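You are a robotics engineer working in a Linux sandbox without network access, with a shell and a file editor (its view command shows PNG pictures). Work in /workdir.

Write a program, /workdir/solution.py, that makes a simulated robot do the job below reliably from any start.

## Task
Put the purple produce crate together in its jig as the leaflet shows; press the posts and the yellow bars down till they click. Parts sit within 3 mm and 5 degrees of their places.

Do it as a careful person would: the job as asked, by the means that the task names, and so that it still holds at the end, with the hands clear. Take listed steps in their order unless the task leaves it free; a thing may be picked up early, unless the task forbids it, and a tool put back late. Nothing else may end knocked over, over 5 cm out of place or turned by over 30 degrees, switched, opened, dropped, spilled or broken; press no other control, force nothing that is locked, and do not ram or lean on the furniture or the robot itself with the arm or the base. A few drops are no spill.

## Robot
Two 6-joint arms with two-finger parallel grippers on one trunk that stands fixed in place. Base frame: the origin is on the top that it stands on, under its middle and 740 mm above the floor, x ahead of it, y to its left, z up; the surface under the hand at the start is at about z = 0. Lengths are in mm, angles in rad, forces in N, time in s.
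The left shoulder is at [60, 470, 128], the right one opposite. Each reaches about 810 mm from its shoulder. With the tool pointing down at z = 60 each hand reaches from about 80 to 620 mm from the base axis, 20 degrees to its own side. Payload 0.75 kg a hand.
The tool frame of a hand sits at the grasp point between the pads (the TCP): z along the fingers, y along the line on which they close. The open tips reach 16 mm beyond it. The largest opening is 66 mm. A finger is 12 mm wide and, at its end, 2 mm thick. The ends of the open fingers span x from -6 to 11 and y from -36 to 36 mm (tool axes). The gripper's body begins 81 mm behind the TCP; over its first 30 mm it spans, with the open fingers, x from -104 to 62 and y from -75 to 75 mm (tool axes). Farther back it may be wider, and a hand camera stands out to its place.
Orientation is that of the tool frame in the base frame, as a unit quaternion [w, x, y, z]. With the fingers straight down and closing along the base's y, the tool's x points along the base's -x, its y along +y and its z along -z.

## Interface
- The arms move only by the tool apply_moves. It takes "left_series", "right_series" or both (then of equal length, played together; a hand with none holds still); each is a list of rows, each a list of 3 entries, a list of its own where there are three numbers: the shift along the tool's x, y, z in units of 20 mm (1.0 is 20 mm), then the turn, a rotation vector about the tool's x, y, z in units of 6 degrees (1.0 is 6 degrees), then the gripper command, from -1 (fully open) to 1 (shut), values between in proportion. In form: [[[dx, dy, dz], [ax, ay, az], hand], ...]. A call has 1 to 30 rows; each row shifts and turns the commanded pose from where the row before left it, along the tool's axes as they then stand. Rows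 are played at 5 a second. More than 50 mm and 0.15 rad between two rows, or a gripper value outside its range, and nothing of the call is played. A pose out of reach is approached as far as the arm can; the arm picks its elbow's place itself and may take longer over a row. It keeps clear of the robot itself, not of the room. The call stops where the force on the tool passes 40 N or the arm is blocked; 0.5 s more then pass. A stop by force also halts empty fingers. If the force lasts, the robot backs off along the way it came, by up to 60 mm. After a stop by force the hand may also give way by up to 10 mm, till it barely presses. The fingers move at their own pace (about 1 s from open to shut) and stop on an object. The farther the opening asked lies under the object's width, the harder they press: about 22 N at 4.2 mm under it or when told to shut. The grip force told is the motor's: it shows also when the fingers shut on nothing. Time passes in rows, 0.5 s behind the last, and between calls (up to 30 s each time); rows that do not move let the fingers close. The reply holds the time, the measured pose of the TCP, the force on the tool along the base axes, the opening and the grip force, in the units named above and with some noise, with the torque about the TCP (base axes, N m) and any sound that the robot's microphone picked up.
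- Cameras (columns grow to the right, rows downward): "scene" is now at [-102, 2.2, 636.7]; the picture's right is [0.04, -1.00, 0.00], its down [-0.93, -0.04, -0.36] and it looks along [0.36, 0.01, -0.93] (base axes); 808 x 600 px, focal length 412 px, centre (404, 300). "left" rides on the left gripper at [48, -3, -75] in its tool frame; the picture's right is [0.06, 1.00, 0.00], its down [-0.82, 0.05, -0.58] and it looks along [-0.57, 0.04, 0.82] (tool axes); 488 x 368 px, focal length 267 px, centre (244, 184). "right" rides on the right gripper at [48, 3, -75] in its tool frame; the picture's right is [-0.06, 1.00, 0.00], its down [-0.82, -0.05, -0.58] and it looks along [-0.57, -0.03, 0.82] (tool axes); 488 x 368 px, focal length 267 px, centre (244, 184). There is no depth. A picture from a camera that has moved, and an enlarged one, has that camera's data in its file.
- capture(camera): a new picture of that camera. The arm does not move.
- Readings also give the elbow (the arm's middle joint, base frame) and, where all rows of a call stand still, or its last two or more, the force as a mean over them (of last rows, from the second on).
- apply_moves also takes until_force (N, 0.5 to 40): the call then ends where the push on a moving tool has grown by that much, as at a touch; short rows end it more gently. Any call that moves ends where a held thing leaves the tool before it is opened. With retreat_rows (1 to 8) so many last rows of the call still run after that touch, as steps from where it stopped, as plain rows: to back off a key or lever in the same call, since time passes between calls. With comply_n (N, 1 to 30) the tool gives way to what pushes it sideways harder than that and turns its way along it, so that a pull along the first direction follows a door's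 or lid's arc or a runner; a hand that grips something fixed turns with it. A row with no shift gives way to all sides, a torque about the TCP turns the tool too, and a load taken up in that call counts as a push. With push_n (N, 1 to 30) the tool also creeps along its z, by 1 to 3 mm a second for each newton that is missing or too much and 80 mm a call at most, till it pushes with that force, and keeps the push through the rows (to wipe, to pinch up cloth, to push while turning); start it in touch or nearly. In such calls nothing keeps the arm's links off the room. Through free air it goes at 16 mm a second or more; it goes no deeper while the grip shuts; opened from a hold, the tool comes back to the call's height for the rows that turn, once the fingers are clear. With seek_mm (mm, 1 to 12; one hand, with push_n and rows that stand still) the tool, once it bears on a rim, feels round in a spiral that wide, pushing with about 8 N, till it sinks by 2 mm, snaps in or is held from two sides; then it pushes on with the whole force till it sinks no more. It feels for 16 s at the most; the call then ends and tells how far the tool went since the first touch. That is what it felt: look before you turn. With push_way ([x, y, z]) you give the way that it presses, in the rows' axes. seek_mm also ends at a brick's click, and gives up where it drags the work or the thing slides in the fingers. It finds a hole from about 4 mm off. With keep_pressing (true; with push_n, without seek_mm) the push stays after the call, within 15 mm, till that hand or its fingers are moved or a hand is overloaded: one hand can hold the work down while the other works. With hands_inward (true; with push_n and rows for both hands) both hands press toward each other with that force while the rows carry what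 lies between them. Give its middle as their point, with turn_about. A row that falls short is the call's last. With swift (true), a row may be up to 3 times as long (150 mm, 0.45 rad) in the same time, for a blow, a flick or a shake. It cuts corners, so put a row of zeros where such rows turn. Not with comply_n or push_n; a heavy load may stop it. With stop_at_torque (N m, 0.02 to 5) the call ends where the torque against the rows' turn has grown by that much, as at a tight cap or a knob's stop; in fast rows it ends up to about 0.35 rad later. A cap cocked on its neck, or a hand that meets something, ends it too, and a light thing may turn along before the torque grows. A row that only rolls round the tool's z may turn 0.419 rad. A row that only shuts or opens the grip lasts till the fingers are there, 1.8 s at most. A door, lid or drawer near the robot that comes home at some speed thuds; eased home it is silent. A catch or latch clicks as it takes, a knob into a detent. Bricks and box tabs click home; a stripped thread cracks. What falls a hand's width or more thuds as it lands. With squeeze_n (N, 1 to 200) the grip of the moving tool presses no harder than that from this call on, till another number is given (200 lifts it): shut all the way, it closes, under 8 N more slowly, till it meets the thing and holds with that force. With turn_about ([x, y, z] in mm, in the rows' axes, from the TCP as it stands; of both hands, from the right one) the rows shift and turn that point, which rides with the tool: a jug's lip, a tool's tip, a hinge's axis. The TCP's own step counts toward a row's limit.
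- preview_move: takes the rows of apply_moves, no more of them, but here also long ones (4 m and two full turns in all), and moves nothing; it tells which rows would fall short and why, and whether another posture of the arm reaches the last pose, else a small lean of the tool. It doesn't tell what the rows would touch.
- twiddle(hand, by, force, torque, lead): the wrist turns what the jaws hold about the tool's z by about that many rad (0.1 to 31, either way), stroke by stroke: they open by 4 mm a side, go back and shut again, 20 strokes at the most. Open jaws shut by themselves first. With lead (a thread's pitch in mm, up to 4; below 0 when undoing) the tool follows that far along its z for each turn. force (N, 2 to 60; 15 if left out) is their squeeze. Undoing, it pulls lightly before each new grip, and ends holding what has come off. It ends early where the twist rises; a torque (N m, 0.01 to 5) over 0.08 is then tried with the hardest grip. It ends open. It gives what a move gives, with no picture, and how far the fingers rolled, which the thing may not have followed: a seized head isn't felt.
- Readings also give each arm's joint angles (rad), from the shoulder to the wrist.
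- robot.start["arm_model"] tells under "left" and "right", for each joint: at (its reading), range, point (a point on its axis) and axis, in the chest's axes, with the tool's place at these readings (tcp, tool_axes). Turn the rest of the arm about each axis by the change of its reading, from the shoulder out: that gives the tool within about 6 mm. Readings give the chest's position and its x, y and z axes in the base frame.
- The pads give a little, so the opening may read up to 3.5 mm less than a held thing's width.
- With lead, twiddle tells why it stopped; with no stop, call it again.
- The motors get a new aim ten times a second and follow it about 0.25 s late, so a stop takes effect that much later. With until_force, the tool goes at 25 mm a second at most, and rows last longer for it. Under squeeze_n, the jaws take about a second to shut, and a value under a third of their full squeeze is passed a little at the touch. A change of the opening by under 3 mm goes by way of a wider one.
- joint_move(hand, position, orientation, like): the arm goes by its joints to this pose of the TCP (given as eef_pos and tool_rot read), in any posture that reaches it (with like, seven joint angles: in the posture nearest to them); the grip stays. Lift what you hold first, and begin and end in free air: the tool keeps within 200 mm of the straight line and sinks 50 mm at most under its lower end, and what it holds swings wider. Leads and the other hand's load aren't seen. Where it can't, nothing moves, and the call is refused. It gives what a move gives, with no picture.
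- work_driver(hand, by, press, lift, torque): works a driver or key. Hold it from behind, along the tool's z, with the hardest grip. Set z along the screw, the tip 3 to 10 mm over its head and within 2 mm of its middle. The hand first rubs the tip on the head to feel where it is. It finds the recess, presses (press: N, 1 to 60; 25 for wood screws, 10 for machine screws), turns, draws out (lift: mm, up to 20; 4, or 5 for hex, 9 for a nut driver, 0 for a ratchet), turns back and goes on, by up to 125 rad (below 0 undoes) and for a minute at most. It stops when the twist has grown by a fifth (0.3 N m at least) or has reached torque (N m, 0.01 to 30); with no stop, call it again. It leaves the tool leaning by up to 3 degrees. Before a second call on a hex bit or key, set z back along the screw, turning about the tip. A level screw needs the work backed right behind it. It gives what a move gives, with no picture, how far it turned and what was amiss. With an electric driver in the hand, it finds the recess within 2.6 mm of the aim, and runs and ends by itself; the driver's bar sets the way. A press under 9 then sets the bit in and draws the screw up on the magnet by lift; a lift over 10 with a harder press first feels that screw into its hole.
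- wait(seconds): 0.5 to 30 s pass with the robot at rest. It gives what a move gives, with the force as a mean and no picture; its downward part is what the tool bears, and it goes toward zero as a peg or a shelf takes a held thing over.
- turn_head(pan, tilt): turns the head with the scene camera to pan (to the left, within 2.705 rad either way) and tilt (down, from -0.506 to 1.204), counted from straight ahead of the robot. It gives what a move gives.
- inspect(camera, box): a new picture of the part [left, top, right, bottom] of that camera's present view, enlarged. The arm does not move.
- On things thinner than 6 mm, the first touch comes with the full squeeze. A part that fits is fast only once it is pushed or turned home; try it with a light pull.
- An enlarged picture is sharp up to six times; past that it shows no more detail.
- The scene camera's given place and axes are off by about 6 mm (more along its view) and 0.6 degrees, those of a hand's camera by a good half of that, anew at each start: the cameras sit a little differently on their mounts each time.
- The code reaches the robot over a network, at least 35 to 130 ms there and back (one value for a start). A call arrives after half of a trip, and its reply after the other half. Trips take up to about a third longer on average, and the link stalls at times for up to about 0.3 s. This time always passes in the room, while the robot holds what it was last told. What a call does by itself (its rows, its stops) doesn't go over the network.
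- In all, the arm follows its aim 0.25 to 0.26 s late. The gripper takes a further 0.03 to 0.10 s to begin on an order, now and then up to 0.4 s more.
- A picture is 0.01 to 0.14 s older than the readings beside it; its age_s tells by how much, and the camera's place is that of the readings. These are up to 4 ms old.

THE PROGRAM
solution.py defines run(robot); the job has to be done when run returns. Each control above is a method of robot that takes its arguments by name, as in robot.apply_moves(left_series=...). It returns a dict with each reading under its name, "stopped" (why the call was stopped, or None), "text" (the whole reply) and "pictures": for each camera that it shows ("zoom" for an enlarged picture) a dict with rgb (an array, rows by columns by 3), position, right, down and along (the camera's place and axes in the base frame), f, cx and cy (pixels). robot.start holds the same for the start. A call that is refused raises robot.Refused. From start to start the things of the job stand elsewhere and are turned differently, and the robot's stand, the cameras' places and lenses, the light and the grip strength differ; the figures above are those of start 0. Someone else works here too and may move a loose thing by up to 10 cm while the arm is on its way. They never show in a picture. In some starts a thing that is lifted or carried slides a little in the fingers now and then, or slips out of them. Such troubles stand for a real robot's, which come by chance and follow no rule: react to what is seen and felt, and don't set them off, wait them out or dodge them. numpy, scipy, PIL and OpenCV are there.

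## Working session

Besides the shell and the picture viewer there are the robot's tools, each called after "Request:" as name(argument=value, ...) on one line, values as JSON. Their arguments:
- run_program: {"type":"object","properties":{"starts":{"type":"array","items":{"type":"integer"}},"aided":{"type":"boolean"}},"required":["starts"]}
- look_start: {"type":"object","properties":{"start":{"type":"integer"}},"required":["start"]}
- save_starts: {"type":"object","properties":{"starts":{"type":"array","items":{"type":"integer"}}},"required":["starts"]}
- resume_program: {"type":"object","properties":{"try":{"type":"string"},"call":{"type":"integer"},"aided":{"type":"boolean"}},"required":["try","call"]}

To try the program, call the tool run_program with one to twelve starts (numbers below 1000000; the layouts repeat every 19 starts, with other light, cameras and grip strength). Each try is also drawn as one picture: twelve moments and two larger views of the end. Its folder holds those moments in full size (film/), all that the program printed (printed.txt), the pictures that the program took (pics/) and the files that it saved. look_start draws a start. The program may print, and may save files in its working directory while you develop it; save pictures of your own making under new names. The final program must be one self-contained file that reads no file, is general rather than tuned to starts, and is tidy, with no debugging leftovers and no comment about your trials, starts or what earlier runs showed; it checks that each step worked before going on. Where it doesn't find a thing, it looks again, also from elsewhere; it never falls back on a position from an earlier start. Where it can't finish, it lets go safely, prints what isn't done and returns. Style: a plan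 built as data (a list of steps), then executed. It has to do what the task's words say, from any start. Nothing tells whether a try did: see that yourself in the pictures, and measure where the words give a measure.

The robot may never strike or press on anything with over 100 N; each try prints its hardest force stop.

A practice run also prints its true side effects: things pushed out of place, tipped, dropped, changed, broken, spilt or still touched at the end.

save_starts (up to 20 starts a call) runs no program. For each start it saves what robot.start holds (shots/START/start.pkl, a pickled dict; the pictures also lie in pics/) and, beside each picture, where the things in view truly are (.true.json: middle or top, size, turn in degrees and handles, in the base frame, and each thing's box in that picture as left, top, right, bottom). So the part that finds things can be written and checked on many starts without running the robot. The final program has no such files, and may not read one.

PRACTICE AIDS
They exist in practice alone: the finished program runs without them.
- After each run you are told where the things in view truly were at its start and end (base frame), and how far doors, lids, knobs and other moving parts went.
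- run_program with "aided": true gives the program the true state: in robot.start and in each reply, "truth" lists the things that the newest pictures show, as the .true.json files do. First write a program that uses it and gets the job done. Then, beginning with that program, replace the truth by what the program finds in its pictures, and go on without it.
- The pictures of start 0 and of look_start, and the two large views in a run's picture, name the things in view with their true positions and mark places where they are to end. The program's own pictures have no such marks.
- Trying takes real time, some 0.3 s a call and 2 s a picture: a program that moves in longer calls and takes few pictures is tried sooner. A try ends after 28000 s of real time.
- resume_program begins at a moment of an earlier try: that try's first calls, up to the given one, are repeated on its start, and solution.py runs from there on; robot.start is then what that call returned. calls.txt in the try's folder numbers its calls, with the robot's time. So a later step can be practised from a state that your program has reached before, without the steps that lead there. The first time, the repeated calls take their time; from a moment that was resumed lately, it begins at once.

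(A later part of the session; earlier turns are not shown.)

```bash
cd /workdir; cat src/a_geom.py src/b_shapes.py
```

```text
"""Puts the produce crate together: four posts, four walls, two stacking bars.

Lengths are in mm and poses are 4 x 4 matrices.  The arms are soft and their
readings are off by degrees, so every part is measured in the pictures by
fitting its edges, and the hand is steered until the part is over its place.
"""
from functools import cache

import cv2
import numpy as np
from scipy.spatial.transform import Rotation

DEG = np.pi / 180


# ---------------------------------------------------------------- poses

def rot(vector):
    return cv2.Rodrigues(np.asarray(vector, float))[0]


def rotvec(matrix):
    return Rotation.from_matrix(matrix[:3, :3]).as_rotvec()


def pose(position=(0, 0, 0), axes=None):
    out = np.eye(4)
    out[:3, 3] = position
    if axes is not None:
        out[:3, :3] = axes
    return out


def shift(x=0.0, y=0.0, z=0.0):
    return pose((x, y, z))


def turn(x=0.0, y=0.0, z=0.0):
    return pose(axes=rot((x, y, z)))


def inv(a):
    return pose(-a[:3, :3].T @ a[:3, 3], a[:3, :3].T)


def carry(a, points):
    return np.asarray(points, float) @ a[:3, :3].T + a[:3, 3]


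def nudge(a, step):
    """The pose after a shift and a turn along its own axes."""
    return a @ pose(step[:3], rot(step[3:]))


def offset(a, b):
    """The shift and turn, along a's axes, that lead from a to b."""
    d = inv(a) @ b
    return np.r_[d[:3, 3], rotvec(d)]


def yaw_of(a):
    return np.arctan2(a[1, 0] - a[0, 1], a[0, 0] + a[1, 1])


def lean_of(a):
    return np.arccos(np.clip(a[2, 2], -1, 1))


def wrap(angle, period=2 * np.pi):
    return (angle + period / 2) % period - period / 2


np.set_printoptions(precision=2, suppress=True, linewidth=170)  # DEV
def six(a): return np.r_[a[:3, 3], rotvec(a) / DEG]  # DEV


# ---------------------------------------------------------------- shapes of the parts

NONE = (0.0, 0.0, 0.0)
X, Y, Z = np.eye(3)

FLOOR_TOP = 24.0
SOCKET_X, SOCKET_Y, SOCKET_DEPTH = 75.0, 115.0, 14.0
POST_SHOULDER, POST_HEIGHT = 108.0, 122.0
WALL_HEIGHT = 94.0
BAR_THICKNESS = 12.0


def edge(start, end, dark=NONE, facing=NONE, also=NONE, bulge=NONE):
    """A straight edge.  `dark` points to its darker side, if that is known.  It
    counts only for an eye on the side `facing` (and `also`).  A rounded edge is
    given by its axis and by `bulge`, its radius pointing outward."""
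    return start, end, dark, facing, also, bulge


def outline(start, end, one, other, radius=0.0):
    """The edge between two faces with these normals, when only one of them is seen."""
    one, other = np.array(one, float), np.array(other, float)
    inset, bulge = radius * (one + other), radius * (one + other) / np.sqrt(2)
    return [edge(start - inset, end - inset, NONE, s * one, -s * other, bulge) for s in (1, -1)]


def box_outline(low, high, radius=0.0):
    middle, half, edges = (np.array(low) + high) / 2, (np.array(high) - low) / 2, []
    for way, one, other in ((X, Y, Z), (Y, Z, X), (Z, X, Y)):
        for a, b in ((1, 1), (1, -1), (-1, 1), (-1, -1)):
            centre, run = middle + half * (a * one + b * other), way * (half - radius)
            edges += outline(centre - run, centre + run, a * one, b * other, radius)
    return edges


def sides(x, y, half_x, half_y, z):
    """The sides of a level rectangle: from, to and the way inward."""
    corners = np.array([(x + a * half_x, y + b * half_y, z) for a, b in ((1, 1), (-1, 1), (-1, -1), (1, -1))], float)
    return [(corners[i - 1], corners[i], np.cross(Z, np.sign(corners[i] - corners[i - 1]))) for i in range(4)]


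class Shape:
    """Edges to look for, and boxes that hide what lies behind them."""

    def __init__(self, edges=(), boxes=(), halo=1.0):
        self.edges = np.array(edges, float).reshape(-1, 6, 3)
        self.boxes = np.array(boxes, float).reshape(-1, 2, 3)
        self.halo = halo

    def corners(self):
        low, high = self.boxes[:, 0].min(0), self.boxes[:, 1].max(0)
        return np.array([(x, y, z) for x in (low[0], high[0]) for y in (low[1], high[1]) for z in (low[2], high[2])])

    def skin(self, pitch):
        """Points all over the boxes."""
        points = []
        for low, high in self.boxes:
            grid = np.stack(np.meshgrid(*[np.linspace(a, b, int((b - a) / pitch) + 2) for a, b in zip(low, high)]), -1).reshape(-1, 3)
            points.append(grid[np.any((grid == low) | (grid == high), 1)])
        return np.vstack(points)

    def distance(self, points):
        """How near the nearest of the points comes; below zero if it is inside."""
        beyond = np.maximum(self.boxes[:, 0] - points[:, None], points[:, None] - self.boxes[:, 1])
        return (np.linalg.norm(np.maximum(beyond, 0), axis=2) + np.minimum(beyond.max(2), 0)).min()

    def edge_points(self, eye, pitch):
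        """Points along the edges, with each edge's direction and darker side."""
        edges = self.edges[np.all(np.einsum("nkj,nj->nk", self.edges[:, 3:5], eye - self.edges[:, 0]) >= 0, 1)]
        run = edges[:, 1] - edges[:, 0]
        length = np.linalg.norm(run, axis=1)
        out = np.cross(run, eye - edges[:, 0])
        out *= (np.sign(np.sum(out * edges[:, 5], 1)) * np.linalg.norm(edges[:, 5], axis=1)
                / (np.linalg.norm(out, axis=1) + 1e-9))[:, None]
        counts = np.maximum(np.round(length / pitch).astype(int), 1)
        index = np.repeat(np.arange(len(counts)), counts)
        share = (np.arange(len(index)) - np.repeat(np.cumsum(counts) - counts, counts) + 1) / (counts[index] + 1)
        return (edges[:, 0] + out)[index] + run[index] * share[:, None], (run / length[:, None])[index], edges[index, 2]


def floor_shape():
    """Origin in the middle of the top face, the long side along y."""
    edges = [edge(a, b, inward, inward) for a, b, inward in sides(0, 0, 95, 135, 0)]
    for x in (SOCKET_X, -SOCKET_X):
        for y in (SOCKET_Y, -SOCKET_Y):
            edges += [edge(a, b, inward) for a, b, inward in sides(x, y, 12.5, 12.5, 0)]
    for x in (-40, 0, 40):
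        for y in np.linspace(-80, 80, 7):
            for a, b, inward in sides(x, y, 12, 3, 0)[1::2] + sides(x, y, 14.8, 1, 0)[::2]:
                edges += [edge(a, b, inward, inward), edge(a, b, NONE, -inward)]
    return Shape(edges, [((-95, -135, -20), (95, 135, 0))])


def post_shape():
    """Origin under the foot.  Four ribs leave a groove in each face; a pin stands on top."""
    top, flare, groove, mouth = POST_SHOULDER, 103.0, 2.4, 4.4
    edges, boxes = [], [((-12, -12, 0), (12, 12, 14)), ((-6, -6, 0), (6, 6, top)), ((-4.5, -4.5, top), (4.5, 4.5, 121))]
    for quarter in range(4):
        axes = np.round(rot((0, 0, quarter * np.pi / 2)))
        face = [edge((12, 12, 15), (12, 12, top)), edge((12, -2, 14), (12, 2, 14), Z, X)]
        face += outline(np.array((12, -10.5, 0)), np.array((12, 10.5, 0)), X, -Z, 1.0)
        face += outline(np.array((12, 12, 1.5)), np.array((12, 12, 13)), X, Y, 1.0)
        for s in (1, -1):
            face += [edge((12, s * groove, 15), (12, s * groove, flare), -s * Y, X),
                     edge((12, s * groove, flare), (12, s * mouth, top), -s * Y, X),
                     edge((12, s * mouth, top), (12, s * 12, top)), edge((12, s * mouth, top), (6, s * mouth, top), NONE, Z)]
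        edges += list(np.array(face, float) @ axes.T)
        for box in (((groove, groove, 0), (12, 12, flare)), ((mouth, mouth, flare), (12, 12, top))):
            boxes.append(np.sort(np.array(box) @ axes.T, 0))
    return Shape(edges, boxes)


def wall_shape(half, columns):
    """Origin under the middle of the lower edge, the length along x.  A rail runs along the top."""
    plate, rail = ((-half, -2, 0), (half, 2, WALL_HEIGHT)), ((10 - half, -5, 76), (half - 10, 5, WALL_HEIGHT))
    edges = [e for e in box_outline(*plate) if min(e[0][2], e[1][2]) < WALL_HEIGHT or abs(e[1][0] - e[0][0]) < 1]
    edges += [e for e in box_outline(*rail, 1.0) if e[0][2] > 90 or abs(e[1][2] - e[0][2]) > 1]
    for s in (1, -1):
        for end in (1, -1):
            edges += outline(np.array((end * (half - 9), 2 * s, WALL_HEIGHT)), np.array((end * half, 2 * s, WALL_HEIGHT)), Z, s * Y)
        for x in np.linspace(17 - half, half - 17, columns):
            for z in (24.0, 53.0):
                for way, run, far in ((X, 7.5 * Z, 2.75), (-X, 7.5 * Z, 2.75), (Z, 0.7 * X, 10.35), (-Z, 0.7 * X, 10.35)):
                    centre = np.array((x, 2 * s, z)) + way * far
                    edges += [edge(centre - run, centre + run, NONE, s * Y - 0.25 * way, way),
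                              edge(centre - run, centre + run, NONE, s * Y + 0.25 * way, -way - 0.4 * s * Y)]
    return Shape(edges, [plate, rail])


def bar_shape():
    """Origin under the middle, the length along x, a hole near each end and a rib on top."""
    plate, rib = ((-89, -14, 0), (89, 14, BAR_THICKNESS)), ((-45, -7, BAR_THICKNESS), (45, 7, 20))
    edges = box_outline(*plate) + [edge(a, b, NONE, -inward - 0.25 * Z, Z) for a, b, inward in sides(0, 0, 89, 14, BAR_THICKNESS)]
    edges += [e for e in box_outline(*rib, 1.0) if min(e[0][2], e[1][2]) > 18]
    for x in (SOCKET_X, -SOCKET_X):
        rim = [(x + 5.95 * np.cos(a), 5.95 * np.sin(a), BAR_THICKNESS) for a in np.arange(17) * np.pi / 8]
        edges += [edge(a, b, NONE, Z) for a, b in zip(rim, rim[1:])]
    return Shape(edges, [plate, rib])


def hand_shape(opening):
    """The fingers' outlines and what of the hand hides things, in the tool's frame.
    That frame has the middle of the fingertips at z = 16."""
    half, edges = opening / 2, []
    boxes = [((-110, -30, -150), (0, 30, -81)), ((-32, -78, -125), (28, 78, -81)), ((-40, -40, -250), (40, 40, -125)),
             ((53, -16, -100), (66, 16, -68)), ((25, -16, -125), (66, 16, -84))]
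    for s in (1, -1):
        edges += [edge((4.85, s * half, 16), (-4.85, s * half, 16), s * Y),
                  edge((-4.85, s * half, 16), (-18.5, s * (half + 3.85), -20), s * Y),
                  edge((4.85, s * (half + 2.46), 16), (11.33, s * (half + 12.33), -12), -s * Y)]
        for low, high, wide, thick in ((6, 16, 7, 6), (-6, 6, 10, 10), (-20, -6, 14, 15), (-40, -20, 19, 22), (-81, -40, 26, 32)):
            boxes.append(np.sort([(-wide, s * half, low), (wide, s * (half + thick), high)], 0))
    return Shape(edges, boxes, halo=1.5)


@cache
def hand_skin(opening):
    return hand_shape(opening).skin(9)


FLOOR = floor_shape()
SHAPES = {"post": post_shape(), "long wall": wall_shape(108.5, 10), "short wall": wall_shape(68.5, 6), "bar": bar_shape()}
BLOCK = Shape(boxes=[((-50, -50, 0), (50, 50, 20))])
STAND = Shape(boxes=[((-60, -86, 0), (60, 86, 30))])
FOREARM = Shape(boxes=[((-45, -45, -50), (45, 45, 340))])
```

```bash
cd /workdir; cat src/c_fit.py
```

```text
# ---------------------------------------------------------------- pictures

class View:
    """A picture with its lens; `told` is the camera's pose as the robot reads it."""

    def __init__(self, picture):
        self.rgb = np.asarray(picture["rgb"])
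        self.f = float(picture["f"])
        self.centre = np.array([picture["cx"], picture["cy"]], float) - 0.5
        axes = np.column_stack([picture["right"], picture["down"], picture["along"]])
        self.told = pose(picture["position"], Rotation.from_matrix(axes).as_matrix())
        self.size = np.array(self.rgb.shape[1::-1])
        self.tone = cv2.GaussianBlur(np.sqrt(self.rgb.astype(np.float32) + 8) * 16, (0, 0), 0.7)

    def pixels(self, points):
        """Pixels of points that are given in the camera's frame."""
        return points[..., :2] / np.maximum(points[..., 2:], 1.0) * self.f + self.centre

    def rays(self, pixels):
        flat = (np.asarray(pixels, float) - self.centre) / self.f
        return np.concatenate([flat, np.ones_like(flat[..., :1])], -1)

    def on_level(self, camera, pixels, z):
        """Where the rays of these pixels meet the level z."""
        way = self.rays(pixels) @ camera[:3, :3].T
        return camera[:3, 3] + way * ((z - camera[2, 3]) / way[..., 2:])

    def inside(self, pixels, margin=0):
        return np.all((pixels >= margin) & (pixels <= self.size - 1 - margin), -1)


def sample(image, pixels):
    flat = pixels.reshape(len(pixels), -1, 2).astype(np.float32)
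    values = cv2.remap(image, flat, None, cv2.INTER_LINEAR, borderMode=cv2.BORDER_REPLICATE)
    return values.reshape(pixels.shape[:-1] + image.shape[2:])


def blocked(eye, points, boxes, grow=0.0):
    """Which points lie behind one of the boxes (rows of low and high corner)."""
    way = points - eye
    way = np.where(np.abs(way) < 1e-9, 1e-9, way)[:, None]
    a = (boxes[:, 0] - grow - eye) / way
    b = (boxes[:, 1] + grow - eye) / way
    enter, leave = np.minimum(a, b).max(2), np.maximum(a, b).min(2)
    return np.any((enter < leave) & (enter < 1) & (leave > 0), 1)


class Sight:
    """One shape in one picture.  `camera` and `body` name poses; `cover` lists
    (shape, pose name) of what may stand in front of it."""

    def __init__(self, view, camera, shape, body, cover=(), weight=1.0, solid=True):
        self.view, self.camera, self.shape, self.body = view, camera, shape, body
        self.cover, self.weight, self.solid = cover, weight, solid

    def choose(self, poses):
        """Picks the points of the shape's edges that the camera can see."""
        seen = inv(poses[self.camera]) @ poses[self.body]
        eye = inv(seen)[:3, 3]
        scale = self.view.f / max(np.linalg.norm(eye), 60.0)
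        points, ways, darks = self.shape.edge_points(eye, np.clip(11 / scale, 1.5, 8.0))
        local = carry(seen, points)
        keep = self.view.inside(self.view.pixels(local), 5) & (local[:, 2] > 15)
        keep &= np.linalg.norm(np.cross(ways, points - eye), axis=1) > 0.2 * np.linalg.norm(points - eye, axis=1)
        if self.solid:
            keep &= ~blocked(eye, points, self.shape.boxes, -0.45)
        for shape, name in self.cover:
            into = inv(poses[name]) @ poses[self.body]
            keep &= ~blocked(carry(into, eye), carry(into, points), shape.boxes, shape.halo)
        self.points, self.ways, self.darks = points[keep], ways[keep], darks[keep]
        self.runs = np.eye(3)[np.abs(self.ways).argmax(1)]  # the axis along which each point's edge runs

    def project(self, poses):
        seen = inv(poses[self.camera]) @ poses[self.body]
        local = carry(seen, self.points)
        at = self.view.pixels(local)
        along = self.view.pixels(carry(seen, self.points + 0.1 * self.ways)) - at
        along /= np.linalg.norm(along, axis=1, keepdims=True) + 1e-12
        return seen, local, at, along, along[:, ::-1] * [1, -1]

    def search(self, poses, reach):
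        """Finds the steps in tone across each edge point, within `reach` pixels."""
        self.choose(poses)
        if not len(self.points):
            return
        seen, _, at, along, across = self.project(poses)
        darker = np.sum((self.view.pixels(carry(seen, self.points + 0.1 * self.darks)) - at) * across, 1)
        steps = np.arange(-int(reach) - 3, int(reach) + 4)
        grid = (at[:, None, None] + across[:, None, None] * steps[:, None, None]
                + along[:, None, None] * np.array([-3.0, -1.5, 0, 1.5, 3.0])[:, None])
        profile = sample(self.view.tone, grid).mean(2)
        slope = (profile[:, 2:] - profile[:, :-2]) / 2
        grey = slope @ np.array([0.3, 0.5, 0.2], np.float32)
        strength = np.sqrt(grey ** 2 + 0.5 * ((slope - grey[..., None]) ** 2).mean(2))
        strength *= darker[:, None] * grey <= 0
        left, mid, right = strength[:, :-2], strength[:, 1:-1], strength[:, 2:]
        near = cv2.dilate(strength.astype(np.float32), np.ones((1, 7), np.uint8))[:, 1:-1]
        peak = (mid > left) & (mid >= right) & (mid > 0.45 * near)
        where = steps[2:-2] + 0.5 * (left - right) / np.minimum(left - 2 * mid + right, -1e-6) * peak
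        self.trust = peak * np.clip((mid - 0.7) / 3.0, 0, 1)
        self.found = where + np.sum(at * across, 1)[:, None]
        self.across = across

    def misses(self, poses, width):
        """How far each point lies from its edge in pixels, and what that is worth."""
        seen, local, at, _, _ = self.project(poses)
        gaps = self.found - np.sum(at * self.across, 1)[:, None]
        worth = self.trust / (1 + (gaps / width) ** 2) ** 2
        best = worth.argmax(1)
        index = np.arange(len(best))
        return seen, local, gaps[index, best], worth[index, best]

    def equations(self, poses, width):
        seen, local, gap, worth = self.misses(poses, width)
        depth = local[:, 2:]
        pull = np.column_stack([self.across, -np.sum(self.across * local[:, :2], 1) / depth[:, 0]]) * self.view.f / depth
        own = pull @ seen[:3, :3]
        slopes = {self.camera: -np.hstack([pull, np.cross(local, pull)]),
                  self.body: np.hstack([own, np.cross(self.points, own)])}
        return slopes, gap, worth * self.weight / (2 * max(width, 1.0)) ** 2

    def tally(self, poses):
        """For the edges along each axis: how many points the picture bears out, and how many are in view."""
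        self.search(poses, 4)
        worth = self.misses(poses, 1.5)[3] if len(self.points) else np.zeros(0)
        return np.array([worth @ self.runs, self.runs.sum(0)])

    def match(self, poses):
        return matches([self], poses)[self.body]


def fair_shares(counts):
    """Weights by which a few short edges across count as much as many long ones along."""
    return np.minimum(counts, 30) / np.maximum(counts, 1)


def matches(sights, poses):
    """For each thing, the share of its visible edges that the pictures bear out."""
    sums = {}
    for sight in sights:
        sums[sight.body] = sums.get(sight.body, 0) + sight.tally(poses)
    return {name: good @ fair_shares(counts) / max(counts @ fair_shares(counts), 10) for name, (good, counts) in sums.items()}


def spread(mm, degrees):
    """Inverse variances of a pose that is known to within so much."""
    sigma = np.r_[np.broadcast_to(mm, 3), np.broadcast_to(degrees, 3) * DEG]
    return np.diag(1 / sigma ** 2)


RIGID = spread(0.01, 0.001)


def adjoint(a):
    axes, p = a[:3, :3], a[:3, 3]
    cross = np.array([[0, -p[2], p[1]], [p[2], 0, -p[0]], [-p[1], p[0], 0]])
    return np.block([[axes, cross @ axes], [np.zeros((3, 3)), axes]])


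def fit(poses, free, sights, ties=(), reaches=(12, 6, 3)):
    """Moves the free poses until the shapes' edges lie on those of the pictures.

    A tie (a, b, expected, weights) says that pose b, seen from pose a (None for
    the base), is about `expected`.  Returns the poses and their covariance."""
    poses = dict(poses)
    slot = {name: slice(6 * i, 6 * i + 6) for i, name in enumerate(free)}
    count = 6 * len(free)
    for reach in reaches:
        for sight in sights:
            sight.search(poses, reach)
        for width in (0.7, 0.5, 0.35, 0.3):
            normal, pull = np.eye(count) * 1e-6, np.zeros(count)
            for sight in sights:
                if len(sight.points):
                    slopes, gap, worth = sight.equations(poses, max(width * reach, 0.8))
                    rows = np.zeros((len(gap), count))
                    for name in slopes.keys() & slot.keys():
                        rows[:, slot[name]] = slopes[name]
                    normal += rows.T @ (rows * worth[:, None])
                    pull += rows.T @ (gap * worth)
            for a, b, expected, weights in ties:
                now = poses[b] if a is None else inv(poses[a]) @ poses[b]
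                rows = np.zeros((6, count))
                if b in slot:
                    rows[:, slot[b]] = np.eye(6)
                if a in slot:
                    rows[:, slot[a]] = -adjoint(inv(now))
                normal += rows.T @ weights @ rows
                pull += rows.T @ weights @ offset(now, expected)
            step = np.linalg.solve(normal, pull)
            for name in free:
                poses[name] = nudge(poses[name], step[slot[name]])
    return poses, np.linalg.inv(normal)


def edge_maps(view, blur):
    """For each of eight directions, how near each pixel is to an edge across it."""
    dx, dy = (cv2.Sobel(view.tone, cv2.CV_32F, a, 1 - a, scale=0.125) for a in (1, 0))
    maps = []
    for angle in np.arange(8) * np.pi / 8:
        c, s = np.float32(np.cos(angle)), np.float32(np.sin(angle))
        across, along = np.abs(dx * c + dy * s).max(2), np.abs(dy * c - dx * s).max(2)
        edge = np.clip((across - 1.5 * along - 0.7) / 4, 0, 1)
        wide = cv2.dilate(edge, np.ones((int(blur) | 1,) * 2, np.uint8))
        maps.append(cv2.GaussianBlur(wide, (0, 0), blur / 2) - 0.6 * cv2.GaussianBlur(wide, (0, 0), 3 * blur))
    return np.array(maps)


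def hunt(sights, poses, name, trials, blur=3.0, keep=4):
    """The best few of many trial values of one pose, judged by the edges."""
    trials = np.array(trials)
    scores = np.zeros(len(trials))
    for sight in sights:
        sight.choose(poses)
        if not len(sight.points):
            continue
        maps = edge_maps(sight.view, blur)
        thin = np.concatenate([index[::1 + len(index) // 100] for index in map(np.flatnonzero, sight.runs.T)])
        points, ways, shares = sight.points[thin], sight.ways[thin], sight.runs[thin] @ fair_shares(sight.runs[thin].sum(0))
        if name == sight.camera:
            seen = np.linalg.inv(trials) @ poses[sight.body]
        else:
            seen = inv(poses[sight.camera]) @ trials
        for part in np.array_split(np.arange(len(trials)), 1 + len(trials) // 1000):
            axes = seen[part, :3, :3].transpose(0, 2, 1)
            local = points @ axes + seen[part, None, :3, 3]
            at = sight.view.pixels(local)
            along = sight.view.pixels(local + 0.1 * ways @ axes) - at
            bins = np.round(np.arctan2(along[..., 0], -along[..., 1]) * 8 / np.pi).astype(int) % 8
            x, y = np.clip(np.round(at), 0, sight.view.size - 1).astype(int).transpose(2, 0, 1)
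            scores[part] += (maps[bins, y, x] * sight.view.inside(at)) @ shares
    best = []
    for index in np.argsort(-scores)[:300]:
        if all(np.linalg.norm(offset(b, trials[index]) * [1, 1, 1, 200, 200, 200]) > 7 for b in best):
            best.append(trials[index])
            if len(best) == keep:
                break
    return best


def around(centre, *spans):
    """Poses on a grid about a pose; each span is (axis 0 to 5, half width, step)."""
    grids = np.meshgrid(*[np.arange(-round(w / s), round(w / s) + 1) * s for _, w, s in spans])
    steps = np.zeros((grids[0].size, 6))
    for (axis, _, _), grid in zip(spans, grids):
        steps[:, axis] = grid.ravel()
    moves = np.tile(np.eye(4), (len(steps), 1, 1))
    moves[:, :3, :3] = Rotation.from_rotvec(steps[:, 3:]).as_matrix()
    moves[:, :3, 3] = steps[:, :3]
    return centre @ moves


def colour_mask(view, colour):
    hue, saturation, value = cv2.split(cv2.cvtColor(cv2.GaussianBlur(view.rgb, (0, 0), 1.0), cv2.COLOR_RGB2HSV))
    return {"purple": (hue > 122) & (hue < 150) & (saturation > 70) & (value > 20),
            "yellow": (hue > 18) & (hue < 34) & (saturation > 130) & (value > 70),
            "wood": (hue > 6) & (hue < 20) & (saturation > 85) & (value > 40),
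            "black": (saturation < 110) & (value < 85)}[colour].astype(np.uint8)


def blobs(view, camera, colour, z, least, gap=5):
    """The patches of a colour, as points on the level z; the largest first.
    Those within `gap` pixels of each other count as one."""
    mask = cv2.morphologyEx(colour_mask(view, colour), cv2.MORPH_OPEN, np.ones((2, 2), np.uint8))
    count, labels = cv2.connectedComponents(cv2.dilate(mask, np.ones((gap, gap), np.uint8)))
    labels *= mask
    found = []
    for label in range(1, count):
        points = view.on_level(camera, np.argwhere(labels == label)[:, ::-1], z)
        area = np.sum((np.linalg.norm(points - camera[:3, 3], axis=1) / view.f) ** 2)
        if area > least and np.abs(points[:, :2].mean(0) - (200, 0)).max() < 600:
            found.append((area, points))
    return [points for _, points in sorted(found, key=lambda item: -item[0])]


def coloured(view, camera, trials, points, colour):
    """For each trial pose, the share of these points of the thing that show the colour."""
    mask = cv2.GaussianBlur(colour_mask(view, colour).astype(np.float32), (0, 0), 1.5)
    seen = (inv(camera) @ trials).astype(np.float32)
    shares = []
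    for part in np.array_split(seen, 1 + len(seen) // 4000):
        at = view.pixels(np.float32(points) @ part[:, :3, :3].transpose(0, 2, 1) + part[:, None, :3, 3])
        shares.append((sample(mask, at) * view.inside(at)).mean(1))
    return np.concatenate(shares)


def joined(sights, poses, name):
    """One shape, in the frame of the pose `name`, of all the edge points that these sights see."""
    edges = []
    for sight in sights:
        sight.choose(poses)
        into = inv(poses[name]) @ poses[sight.body]
        edges += [edge(*carry(into, (p - 0.2 * w, p + 0.2 * w))) for p, w in zip(sight.points, sight.ways)]
    return Shape(edges)


def distinct(trials, landmarks, count):
    """The first few trials whose landmarks, in any order, differ by some millimetres."""
    kept = []
    for trial in trials:
        marks = landmarks(trial)
        if all(np.linalg.norm(marks[:, None] - old, axis=2).min(1).max() > 8 for _, old in kept):
            kept.append((trial, marks))
            if len(kept) == count:
                break
    return [trial for trial, _ in kept]
```

```bash
cd /workdir; cat src/d_arm.py
```

```text
# ---------------------------------------------------------------- the arms

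DOWN = pose(axes=np.diag([-1.0, 1.0, -1.0]))
JOINTS = [0, 1, 3, 4, 5, 6]


class Chain:
    """The joints of one arm, as the robot describes them."""

    def __init__(self, model, chest):
        self.at = np.array(model["at"])[JOINTS]
        self.limits = np.array(model["range"])[JOINTS]
        self.points = carry(chest, np.array(model["point"])[JOINTS])
        axes = np.array(model["axis"])[JOINTS] @ chest[:3, :3].T
        self.axes = axes / np.linalg.norm(axes, axis=1, keepdims=True)
        self.tool = chest @ pose(model["tcp"], Rotation.from_matrix(np.array(model["tool_axes"]).T).as_matrix())

    def forward(self, angles):
        """The tool's pose, and each joint's point and axis."""
        moved, points, axes = np.eye(4), [], []
        for point, axis, change in zip(self.points, self.axes, angles - self.at):
            points.append(moved[:3, :3] @ point + moved[:3, 3])
            axes.append(moved[:3, :3] @ axis)
            spin = rot(axis * change)
            moved = moved @ pose(point - spin @ point, spin)
        return moved @ self.tool, np.array(points), np.array(axes)

    def jacobian(self, angles):
        """The tool's pose, and its shift and turn (own axes) for each joint."""
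        tool, points, axes = self.forward(angles)
        return tool, np.vstack([(np.cross(axes, tool[:3, 3] - points) @ tool[:3, :3]).T, (axes @ tool[:3, :3]).T])

    def weights(self, angles):
        """The arm's weight about each joint, roughly, in N m."""
        tool, points, axes = self.forward(angles)
        masses = (((points[1] + points[2]) / 2, 0.8, 1), ((points[2] + points[4]) / 2, 0.9, 2), (carry(tool, (-10, 0, -120)), 1.0, 5))
        return np.array([sum(kg * np.cross(Z, at - points[j]) @ axes[j] for at, kg, last in masses if last >= j) / 100 for j in range(6)])

    def solve(self, goal, angles):
        """Joint angles for a pose of the tool, near the given ones, or None."""
        angles = np.array(angles, float)
        for _ in range(40):
            tool, jacobian = self.jacobian(angles)
            miss = offset(tool, goal)
            if np.linalg.norm(miss * [1, 1, 1, 200, 200, 200]) < 0.01:
                return angles
            step = np.linalg.lstsq(jacobian, miss, rcond=None)[0]
            angles += step * min(1.0, 0.4 / np.abs(step).max())
        return None


class Trouble(Exception):
    """A step that did not work out."""


class Arm:
    """One arm.  Poses are true poses of the tool, as far as the pictures have
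    shown them; `command` alone is in the robot's own terms."""

    SLACK = np.array([0.012, 0.026, 0.028, 0.006, 0.016, 0.016])  # spans the joints' friction, rad

    def __init__(self, robot, side, both):
        self.robot, self.side, self.sign, self.both = robot, side, 1 if side == "left" else -1, both
        start = robot.start
        self.chain = Chain(start["arm_model"][side], pose(start["chest position"], np.array(start["chest axes"]).T))
        self.heard = ""
        self.note(start)
        self.command, self.adrift, self.grip = self.read, True, -1.0
        self.mount = inv(self.read @ shift(x=2.7)) @ View(start["pictures"][side]).told
        self.load, self.hold = None, np.eye(4)  # the part in the fingers and its pose there
        # Errors of the joints' zeros, of the tool's place on the wrist and of the shoulder's place.
        self.errors = np.eye(18)[6] * 2.7
        self.doubt = np.diag(np.r_[np.array([1.5, 1.5, 1.5, 3, 3, 3]) * DEG, 2, 2, 3, [0.4 * DEG] * 3,
                                   5, 5, 1, 0.1 * DEG, 0.1 * DEG, 0.6 * DEG] ** 2)
        self.local = np.eye(4)
        self.trim = np.zeros((2, 6))  # what this arm's joints add to the usual lag, falling and rising

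    # -- what the readings and the pictures say

    def note(self, reply):
        w, x, y, z = reply[self.side + "_tool_rot"]
        self.read = pose(reply[self.side + "_eef_pos"], Rotation.from_quat([x, y, z, w]).as_matrix())
        joints = np.array(reply[self.side + "_joint angles"])[JOINTS]
        solved = self.chain.solve(self.read, joints)
        self.angles = joints if solved is None or np.abs(solved - joints).max() > 0.05 else solved
        self.opening = reply[self.side + "_opening"]
        self.force = np.array(reply[self.side + "_wrist_force"])
        self.reply = reply

    def model(self, angles, errors):
        return nudge(nudge(np.eye(4), errors[12:]) @ self.chain.forward(angles + errors[:6])[0], errors[6:12])

    def pose_at(self, angles):
        return self.model(angles, self.errors) @ self.local

    @property
    def tool(self):
        return self.pose_at(self.angles)

    def forearm(self):
        points = self.chain.forward(self.angles)[1]
        along = (points[4] - points[2]) / np.linalg.norm(points[4] - points[2])
        across = np.cross(Z, along) / np.linalg.norm(np.cross(Z, along))
        return pose(points[2], np.column_stack([across, np.cross(along, across), along]))

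    def slopes(self):
        here = self.model(self.angles, self.errors)
        return np.column_stack([offset(here, self.model(self.angles, self.errors + 1e-5 * e)) / 1e-5 for e in np.eye(18)])

    def uncertainty(self):
        slopes = self.slopes()
        return slopes @ self.doubt @ slopes.T + np.linalg.inv(spread(1.5, 0.5))

    def learn(self, tool, covariance):
        """Takes in where a picture shows the tool to be now."""
        slopes = self.slopes()
        gain = self.doubt @ slopes.T @ np.linalg.inv(self.uncertainty() + covariance)
        self.errors = self.errors + gain @ offset(self.model(self.angles, self.errors), tool)
        self.doubt = self.doubt - gain @ slopes @ self.doubt
        self.local = inv(self.model(self.angles, self.errors)) @ tool

    def angles_for(self, goal, near=None):
        """Motor angles that put the tool at the goal, or None."""
        bare = inv(nudge(np.eye(4), self.errors[12:])) @ goal @ inv(self.local) @ inv(nudge(np.eye(4), self.errors[6:12]))
        angles = self.chain.solve(bare, self.guess(bare) if near is None else near + self.errors[:6])
        if angles is None:
            return None
        angles = angles - self.errors[:6]
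        if near is None:
            angles[5] = wrap(angles[5])
        low, high = self.chain.limits.T
        return angles if np.all((angles > low + 0.08) & (angles < high - 0.08)) else None

    def guess(self, goal):
        """A rough posture with the elbow up and the forearm not turned over."""
        wrist = carry(goal, (0, 0, -200)) - self.chain.points[1]
        angles = np.array([np.arctan2(wrist[1], wrist[0]) * np.sign(self.chain.axes[0, 2]), 0.0, 1.7, 0.0, 1.45, 0.0])
        angles[5] = offset(self.chain.forward(angles)[0], goal)[5] * np.sign(self.chain.axes[5] @ self.chain.tool[:3, 2])
        return angles

    def strain(self, goal):
        """How awkward a pose is for the arm: near 0 if it is easy, infinite if out of reach."""
        angles = self.angles_for(goal)
        if angles is None or angles[4] < 0.2:
            return np.inf
        points = self.chain.forward(angles)[1]
        reach = np.linalg.norm(points[4] - points[1])
        excess = [(reach - 530) / 35, (230 - reach) / 30, (0.7 - angles[4]) / 0.25, (angles[4] - 1.9) / 0.15,
                  (abs(angles[5]) - 2.4) / 0.3, abs(angles[5]) / 8, abs(angles[3]) / 1.2]
        return float(np.sum(np.maximum(excess, 0) ** 2))

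    # -- moving

    def lag(self, angles, way):
        """How far each joint's command must lie beyond its aim, for sag and friction, coming this way (-1 to 1)."""
        weight = self.chain.weights(angles)
        sag = -weight * (0, 2.3, 2.4, 13, 12, 0)
        friction = (5.5, 3.7, 2.5, 2, 2.5, 5.5) + 1.05 * np.abs(weight)
        return (sag + way * friction) / 1000 + (self.trim[0] * (1 - way) + self.trim[1] * (1 + way)) / 2

    def adapt(self, target, way, share):
        """Takes a share of what the joints missed their target by into their lag."""
        self.trim[(way > 0).astype(int), np.arange(6)] += share * np.abs(way) * np.clip(target - self.angles, -0.012, 0.012)
        self.trim = np.clip(self.trim, -0.015, 0.015)

    def take_reply(self, reply):
        """Any stop makes the robot take both hands' measured poses as the commanded ones."""
        self.heard += str(reply.get("heard") or "") + " "
        if reply.get("heard") or reply.get("stopped"): note('   said', said(reply))  # DEV
        for arm in self.both.values():
            arm.note(reply)
            if reply["stopped"]:
                arm.command, arm.adrift = arm.read, True
        return reply["stopped"]

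    def play(self, commands, **options):
        """Sends commanded poses, a row each.  Returns why it stopped, or None."""
        for first in range(0, len(commands), 30):
            rows = []
            for command in commands[first:first + 30]:
                step = offset(self.command, command)
                rows.append([(step[:3] / 20).tolist(), (step[3:] / (6 * DEG)).tolist(), float(self.grip)])
                self.command = command
            stopped = self.take_reply(self.robot.apply_moves(**{self.side + "_series": rows}, **options))
            if stopped:
                return stopped
        return None

    def anchor(self):
        """Rows are relative; this tells the robot outright what the commanded pose is."""
        lag = self.commanded() - self.angles
        if self.adrift or np.any(lag < self.lag(self.angles, -1) - 0.012) or np.any(lag > self.lag(self.angles, 1) + 0.012):
            note('   anchor', self.side, self.adrift, 1000 * lag)
            command = self.read
            try:
                self.take_reply(self.robot.joint_move(hand=self.side, position=self.reply[self.side + "_eef_pos"],
                                                      orientation=self.reply[self.side + "_tool_rot"],
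                                                      like=self.reply[self.side + "_joint angles"]))
            except self.robot.Refused:
                note('REFUSED anchor')
                return
            self.command, self.adrift = command, False

    def commanded(self):
        angles = self.chain.solve(self.command, self.angles)
        return self.angles if angles is None else angles

    def line(self, start, end, pace):
        """Commands between two postures; the tool goes straight and turns as the joints do."""
        a, b = self.chain.forward(start)[0], self.chain.forward(end)[0]
        count = int(max(np.linalg.norm(b[:3, 3] - a[:3, 3]) / pace, np.abs(end - start).max() / 0.1)) + 1
        while True:
            commands = [a]
            for share in np.arange(1, count + 1) / count:
                turned = self.chain.forward(start + share * (end - start))[0]
                commands.append(pose(a[:3, 3] + share * (b[:3, 3] - a[:3, 3]), turned[:3, :3]))
            if max(np.linalg.norm(offset(p, q)[3:]) for p, q in zip(commands, commands[1:])) < 0.14:
                return commands[1:]
            count += 1 + count // 4

    def go(self, *goals, pace=30.0, high=False):
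        """Through free air to these poses, one after the other; if `high`, rather above them than below."""
        commands, angles = [], self.commanded()
        for goal in goals:
            end = self.angles_for(goal)
            if end is None:
                raise Trouble(f"the {self.side} arm cannot reach {np.round(goal[:3, 3])}")
            end += self.lag(end, np.array([0, -1, -1, 0, 0, 0]) if high else np.clip((end - angles) / 0.03, -1, 1))
            commands += self.line(angles, end, pace)
            before = angles  # DEV
            angles = end
        stopped = self.play(commands)
        if not stopped: laglog(self, 2 * np.sign(angles - before) * (np.abs(angles - before) > 0.06), angles); note('   go', (self.tool - goals[-1])[:3, 3])  # DEV
        if stopped:
            raise Trouble(stopped)

    def travel(self, goal):
        """Across to a pose, turning about the upright so that a load stays level."""
        self.anchor()
        start, end = self.tool, self.angles_for(goal)
        way = []
        if end is not None:
            swing = (end - self.angles)[[0, 5]] @ np.sign(self.chain.axes[[0, 5], 2])
            yaw = swing + wrap(yaw_of(goal @ inv(start)) - swing)
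            rest = rotvec(inv(turn(z=yaw) @ start) @ goal)
            for share in (0.25, 0.5, 0.75):
                axes = (turn(z=yaw * share) @ start @ turn(*rest * share))[:3, :3]
                way.append(pose(start[:3, 3] + share * (goal[:3, 3] - start[:3, 3]), axes))
        self.go(*[p for p in way if self.strain(p) < 10], goal, high=True)

    def glide(self, goal, pace=4.0, free=True, strict=True):
        """Straight to a pose nearby, first taking up the friction of the joints that reverse."""
        start, end = self.angles, self.angles_for(goal, self.angles)
        if end is None:
            raise Trouble(f"the {self.side} arm cannot reach {np.round(goal[:3, 3])}")
        way = np.sign(end - start) * (np.abs(end - start) > 0.004)
        first, last = (at + np.where(way, self.lag(at, way), self.commanded() - start) for at in (start, end))
        stopped = self.play([self.chain.forward(first)[0]] + self.line(first, last, pace))
        miss = offset(goal, self.tool); note('   glide', miss[:3], miss[3:] / DEG, way.astype(int), 1000 * (last - self.angles), self.force)  # DEV
        if free and not stopped: laglog(self, way, last)  # DEV
        if stopped and strict:
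            raise Trouble(stopped)
        if free and not stopped:
            self.adapt(end, way, 0.25)

    def settle(self, goal, within=0.5, rounds=5, point=(0, 0, 0)):
        """Brings the tool closely to a pose nearby.  Every joint comes in from
        the side from which it would go on downward, so that friction acts alike each time."""
        target = self.angles_for(goal, self.angles)
        lower = self.angles_for(shift(z=-10) @ goal, self.angles)
        if target is None or lower is None:
            raise Trouble(f"the {self.side} arm cannot reach {np.round(goal[:3, 3])}")
        way = np.where(lower >= target - 0.002, 1, -1)
        lead = way * self.SLACK
        for count in range(rounds):
            aim = target + self.lag(target, way)
            back = self.line(self.commanded(), aim - 1.2 * lead, 15.0)
            stopped = self.play(back + [self.chain.forward(aim - share * lead)[0] for share in (1.2, 0.6, 0.25, 0.08, 0, 0)])
            miss = offset(goal @ shift(*point), self.tool @ shift(*point))
            laglog(self, way, aim); note('   settle', miss[:3], miss[3:] / DEG, way, 1000 * (aim - self.angles), self.force)  # DEV
            if stopped or np.linalg.norm(miss[:3]) > 9:
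                raise Trouble(f"something is in the {self.side} hand's way")
            self.adapt(target, way, (0.55, 0.45, 0.4)[min(count, 2)])
            if np.linalg.norm(miss[:3] * (1, 1, 0.4)) < within and np.linalg.norm(miss[3:]) < within * DEG:
                break

    def relax(self):
        """Takes a push off: the command goes back to where the arm is."""
        self.play(self.line(self.commanded(), self.angles + self.lag(self.angles, 0), 4.0))

    def rise(self, height):
        """Straight up, till the readings show the tool at this height."""
        for _ in range(4):
            lack = height - self.tool[2, 3]
            if lack < 3:
                return
            self.play([shift(z=z) @ self.command for z in np.linspace(0, lack + 3, int(lack / 15) + 3)[1:]])
        raise Trouble(f"the {self.side} hand does not come up")

    def open_to(self, opening):
        """Sets the opening that the fingers take during the next move."""
        self.grip = max(1 - opening / 33, -1.0)

    def fingers(self, opening):
        self.open_to(opening)
        self.play([self.command])

    def park(self):
        self.travel(shift(250, 430 * self.sign, 260) @ DOWN)
```

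```bash
cd /workdir; cat src/e_eyes.py
```

```text
# ---------------------------------------------------------------- looking

# The kit: each part's kind, the holder that it comes in, and its place there.
KIT = {f"post {i + 1}": ("post", "block", shift(x, y, 6))
       for i, (x, y) in enumerate(((31, 31), (-31, 31), (-31, -31), (31, -31)))}
KIT.update({name: (name[:-2], "stand", shift(0, y, 8))
            for name, y in (("short wall 1", -66), ("short wall 2", -22), ("long wall 1", 22), ("long wall 2", 66))})
KIT.update({"bar 1": ("bar", None, None), "bar 2": ("bar", None, None)})


def kind_of(name):
    return KIT[name][0]


def shape_of(name):
    return {"floor": FLOOR, "block": BLOCK, "stand": STAND}.get(name) or SHAPES[kind_of(name)]


def level(a, z=None):
    return shift(a[0, 3], a[1, 3], a[2, 3] if z is None else z) @ turn(z=yaw_of(a))


class Bench:
    """The robot, its cameras and what is known of the things on the table."""

    def __init__(self, robot):
        self.robot = robot
        self.arms = {}
        self.arms.update({side: Arm(robot, side, self.arms) for side in ("left", "right")})
        self.lens = {name: View(picture) for name, picture in robot.start["pictures"].items()}
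        self.scene_error = np.eye(4)
        self.poses = {"scene": self.lens["scene"].told}
        self.stocked = {name for name in KIT if KIT[name][1]}  # still in their holders
        self.rested = set()  # put down to be taken anew
        self.placed = {}  # each part of the crate with its pose on the floor

    def view(self, camera, points=None, margin=8):
        """A new picture, enlarged about these points if any are given."""
        if points is None:
            return View(self.robot.capture(camera=camera)["pictures"][camera])
        lens = self.lens[camera]
        eye = self.poses["scene"] if camera == "scene" else self.arms[camera].tool @ self.arms[camera].mount
        at = lens.pixels(carry(inv(eye), points))
        low, high = at.min(0) - margin, at.max(0) + margin
        size = lens.size * np.clip(((high - low) / lens.size).max(), 1 / 6, 1)
        low = np.clip((low + high - size) / 2, 0, lens.size - size)
        box = [int(round(v)) for v in np.r_[low, low + size]]
        return View(self.robot.inspect(camera=camera, box=box)["pictures"]["zoom"])

    def close_up(self, name, camera="scene", margin=8):
        return self.view(camera, carry(self.poses[name], shape_of(name).corners()), margin)

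    def state(self):
        """All poses, with those of the hands, their cameras and what they hold brought up to date."""
        for side, arm in self.arms.items():
            self.poses[side] = arm.tool
            self.poses[side + " camera"] = arm.tool @ arm.mount
            self.poses[side + " forearm"] = arm.forearm()
            if arm.load:
                self.poses[arm.load] = arm.tool @ arm.hold
        self.poses.update({name: self.poses["floor"] @ place for name, place in self.placed.items()})
        return dict(self.poses)

    def sight(self, view, camera, name, weight=1.0):
        cover = [(shape_of(other), other) for other in [*KIT, "floor", "block", "stand"] if other != name and other in self.poses]
        for side, arm in self.arms.items():
            cover += [(hand_shape(arm.opening), side), (FOREARM, side + " forearm")]
        return Sight(view, camera if camera == "scene" else camera + " camera", shape_of(name), name, cover, weight)

    # -- the floor and the hands

    def find_floor(self):
        """Finds the crate's floor, and from it where the scene camera truly is."""
        whole = self.view("scene")
        poses = dict(self.state(), floor=shift(200, 0, FLOOR_TOP))
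        sights = [self.sight(whole, "scene", "floor")]
        trials = around(poses["floor"], (0, 100, 4), (1, 120, 4), (5, 16 * DEG, 2 * DEG))
        fits = [fit(dict(poses, floor=t), ["floor"], sights, [(None, "floor", t, spread(8, 1))], (6, 4, 3))[0]
                for t in hunt(sights, poses, "floor", trials)]
        poses = max(fits, key=sights[0].match)
        halves = [carry(poses["floor"], [(x, y, 0) for x in (-110, 110) for y in ys]) for ys in ((-155, 0), (0, 155))]
        sights = [self.sight(self.view("scene", half), "scene", "floor") for half in halves]
        poses = fit(poses, ["floor"], sights, reaches=(8, 4))[0]
        ties = [(None, "floor", level(poses["floor"], FLOOR_TOP), spread((50, 50, 0.01), (0.001, 0.001, 20))),
                (None, "scene", whole.told, spread(6, 0.6))]
        poses = fit(poses, ["floor", "scene"], sights, ties, (8, 4, 3, 3))[0]
        if min(s.match(poses) for s in sights) < 0.55:
            return False
        self.poses.update(floor=poses["floor"], scene=poses["scene"])
        self.scene_error = inv(whole.told) @ poses["scene"]
        return True

    def find_fingers(self, arm):
        """Finds where the hand's camera sits, from the fingertips in its picture."""
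        view = self.view(arm.side, carry(arm.tool, [(0, -45, 20), (0, 45, 20), (15, 0, -10)]))
        sights = [Sight(view, "eye", hand_shape(arm.opening), "tool", solid=False)]
        poses, ties = dict(tool=np.eye(4), eye=arm.mount), [(None, "eye", arm.mount, spread(4, 0.35))]
        trials = around(arm.mount, (0, 9, 1), (1, 9, 1), (2, 12, 1.5))
        poses = max((fit(dict(poses, eye=t), ["eye"], sights, ties, (12, 8, 4, 3))[0]
                     for t in hunt(sights, poses, "eye", trials, 5)), key=sights[0].match)
        note('find_fingers', arm.side, sights[0].match(poses), six(inv(arm.mount) @ poses["eye"])); show(sights, poses, 'fingers')
        if sights[0].match(poses) < 0.55:
            return False
        arm.mount = poses["eye"]
        return True

    def find_hand(self, arm):
        """Finds the hand from its picture of the floor, knowing little beforehand."""
        eye, poses, doubt = arm.side + " camera", self.state(), arm.uncertainty()
        sights = [self.sight(self.view(arm.side), arm.side, "floor")]
        wide = np.clip(3 * np.sqrt(np.diag(doubt))[3:], 1.5 * DEG, 10 * DEG)
        wrist = around(arm.tool @ shift(z=-200), (3, wide[0], 0.6 * DEG), (4, wide[1], 0.6 * DEG), (5, wide[2], 1.5 * DEG))
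        ties = [(arm.side, eye, arm.mount, RIGID), (None, arm.side, arm.tool, np.linalg.inv(doubt))]
        fits = [fit({**poses, eye: t, arm.side: t @ inv(arm.mount)}, [arm.side, eye], sights, ties, (10, 6, 4, 3))
                for t in hunt(sights, poses, eye, wrist @ shift(z=200) @ arm.mount, 5)]
        poses, covariance = max(fits, key=lambda f: sights[0].match(f[0]))
        note('find_hand', arm.side, sights[0].match(poses), six(inv(arm.tool) @ poses[arm.side]))
        if sights[0].match(poses) < 0.55:
            return False
        arm.learn(poses[arm.side], covariance[:6, :6])
        return True

    def observe(self, arm, things, views, play=spread((2, 0.4, 2), (1.5, 3, 1.5)), reaches=(12, 6, 4, 3)):
        """Fits the hand, what it holds and the things named to pictures.

        `things` tells for each how well it is known, or None for a fixed one; `views`
        are pairs of camera and picture.  Returns the poses, the hand's covariance and the matches."""
        poses, eye = self.state(), arm.side + " camera"
        free = [arm.side, eye] + [name for name, known in things.items() if known is not None]
        ties = [(None, arm.side, arm.tool, np.linalg.inv(arm.uncertainty())), (arm.side, eye, arm.mount, RIGID)]
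        ties += [("floor", name, self.placed[name], things[name]) if name in self.placed
                 else (None, name, poses[name], things[name]) for name in free[2:]]
        names = list(things)
        if arm.load:
            free.append(arm.load)
            names.append(arm.load)
            ties.append((arm.side, arm.load, arm.hold, play))
        sights = [self.sight(view, camera, name) for camera, view in views for name in names]
        poses, covariance = fit(poses, free, sights, ties, reaches)
        show(sights, poses, 'observe'); global LAST; LAST = sights, covariance  # DEV
        return poses, covariance[:6, :6], matches(sights, poses)

    def find_load(self, arm, views):
        """Searches for where a part has slid or swung to in the fingers.  Returns how well it matches there."""
        name, poses = arm.load, self.state()
        sights = [self.sight(view, camera, name) for camera, view in views]
        pinch = pose(carry(arm.tool, (0, 0, 12)), poses[name][:3, :3])
        if kind_of(name) == "post":
            trials = around(shift(z=-18) @ pinch, (0, 6, 1.5), (2, 30, 1), (4, 14 * DEG, DEG))
        else:
            trials = around(shift(z=-8) @ pinch, (0, 10, 2), (2, 13, 1.5), (4, 24 * DEG, 1.5 * DEG), (5, 4 * DEG, 4 * DEG))
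        starts = [poses[name]] + hunt(sights, poses, name, trials @ inv(pinch) @ poses[name], 5, 5)
        fits = [fit({**poses, name: t}, [name], sights, [(None, name, t, spread((3, 0.7, 3), (2, 3, 2)))], (8, 5, 3))[0] for t in starts]
        scores = np.array([matches(sights, found)[name] for found in fits])
        best = int(np.argmax(scores + 0.03 * (np.arange(len(fits)) == 0)))
        note('find_load' if best else 'hold', name, list(scores), six(inv(poses[name]) @ fits[best][name])); best and show(sights, fits[best], 'load')
        if scores[best] > 0.45:
            arm.hold = inv(arm.tool) @ fits[best][name]
        return scores[best]

    def accept(self, arm, poses, covariance):
        arm.learn(poses[arm.side], covariance)
        if arm.load:
            arm.hold = inv(poses[arm.side]) @ poses[arm.load]
        self.poses.update(poses)

    # -- the loose parts

    def refine(self, names, views, slack, reaches=(10, 6, 4, 3)):
        """Fits parts to pictures of the scene camera.  Returns the poses and the poorest match."""
        poses = self.state()
        sights = [self.sight(view, "scene", name) for view in views for name in names]
        poses = fit(poses, names, sights, [(None, name, poses[name], slack) for name in names], reaches)[0]
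        return poses, min(matches(sights, poses).values())

    def find_holder(self, holder):
        """Finds the block of posts or the stand of walls, with the parts that are still in it."""
        names = [name for name in KIT if name in self.stocked and KIT[name][1] == holder]
        colour, height, reach = ("wood", 15, 36) if holder == "block" else ("purple", 60, 48)
        whole, camera = self.view("scene"), self.poses["scene"]
        patches = blobs(whole, camera, colour, height, 700, 29)
        patches.sort(key=lambda p: abs(p[:, 1].mean() - self.poses.get(holder, shift(y=-280 if holder == "block" else 280))[1, 3]))
        inner = {"post": [(x, y, z) for x in (-9, 9) for y in (-9, 9) for z in (35, 70, 105)],
                 "long wall": [(x, 0, z) for x in np.linspace(-104, 104, 7) for z in (40, 70, 92)],
                 "short wall": [(x, 0, z) for x in np.linspace(-64, 64, 5) for z in (40, 70, 92)]}
        points = np.vstack([carry(KIT[name][2], inner[kind_of(name)]) for name in names])
        middle = shift(*-np.mean([KIT[name][2][:2, 3] for name in names], 0)) if holder == "stand" else np.eye(4)
        for patch in patches[:3]:
            centre = shift(*(patch[:, :2].min(0) + patch[:, :2].max(0)) / 2)
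            trials = around(centre, (0, reach, 3), (1, reach, 3), (5, np.pi, 3 * DEG)) @ middle
            shares = coloured(whole, camera, trials, points, "black" if holder == "block" else "purple")
            if holder == "block":
                shares += 0.5 * coloured(whole, camera, trials, [(x, y, 12) for x in (-46, 0, 46) for y in (-46, 0, 46)], "wood")
            else:
                beyond = [carry(KIT[name][2], (end * (shape_of(name).boxes[0, 1, 0] + 6), 0, 90)) for name in names for end in (1, -1)]
                shares -= 0.3 * coloured(whole, camera, trials, beyond, "purple")
            best = trials[np.argsort(-shares)[:1500]]
            view = self.view("scene", carry(best[0], np.vstack([carry(KIT[name][2], shape_of(name).corners()) for name in names])), 14)
            results = []
            for start in distinct(best, lambda t: np.vstack([(t @ KIT[name][2])[:3, 3] for name in names]), 4):
                for lean in ((0,) if holder == "block" else (3.3 * DEG, -3.3 * DEG)):
                    results.append(self.fit_holder(holder, names, start, lean, view))
            poses, match = max(results, key=lambda result: result[1])
            note('find_holder', holder, [round(r[1], 2) for r in results], six(poses[holder]))
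            if match > 0.5:
                self.poses.update({name: poses[name] for name in [holder, *names]})
                return True
        return False

    def fit_holder(self, holder, names, start, lean, view):
        places = {name: KIT[name][2] @ shift(z=11) @ turn(x=lean) @ shift(z=-11) for name in names}
        self.poses.update({name: start @ place for name, place in places.items()}, **{holder: start})
        poses = self.state()
        sights = [self.sight(view, "scene", name) for name in names]
        whole = Sight(view, "scene", joined(sights, poses, holder), holder, solid=False)
        start = hunt([whole], poses, holder, around(start, (0, 7 if holder == "block" else 14, 1), (1, 7, 1), (5, 6 * DEG, DEG)), 4, 1)[0]
        poses.update({name: start @ place for name, place in places.items()}, **{holder: start})
        ties = [(None, holder, start, spread((10, 10, 0.2), (0.05, 0.05, 10)))]
        poses = fit(poses, [holder, *names], sights, ties + [(holder, n, places[n], spread(0.2, 0.2)) for n in names], (8, 5))[0]
        slack = spread((1, 1, 0.2), (1, 1, 2)) if holder == "block" else spread((6, 1, 0.2), (1.5, 0.2, 0.5))
        poses = fit(poses, [holder, *names], sights, ties + [(holder, n, places[n], slack) for n in names], (6, 4, 3))[0]
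        return poses, np.mean(list(matches(sights, poses).values()))

    def find_bars(self, names):
        """Finds the bars that lie on the table; each name goes to the one nearest to where it was."""
        whole, found, name = self.view("scene"), [], names[0]
        before = {n: self.poses.pop(n, self.poses["floor"]) for n in names}
        for patch in blobs(whole, self.poses["scene"], "yellow", BAR_THICKNESS, 2500):
            (x, y), (a, b), angle = cv2.minAreaRect(np.float32(patch[:, :2]))
            if not (140 < max(a, b) < 205 and min(a, b) < 50):
                continue
            self.poses[name] = shift(x, y) @ turn(z=(angle + 90 * (b > a)) * DEG)
            view = self.close_up(name)
            self.poses[name] = hunt([self.sight(view, "scene", name)], self.state(), name,
                                    around(self.poses[name], (0, 20, 1), (1, 6, 1), (5, 3 * DEG, 0.5 * DEG)), 5, 1)[0]
            poses, match = self.refine([name], [view], spread((5, 5, 0.05), (0.05, 0.05, 5)))
            note('find_bar', match, six(poses[name]))
            del self.poses[name]
            if match > 0.45:
                found.append(poses[name])
        for name in names[:len(found)]:
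            self.poses[name] = found.pop(int(np.argmin([np.linalg.norm(p[:2, 3] - before[name][:2, 3]) for p in found])))
        return names[0] in self.poses
```

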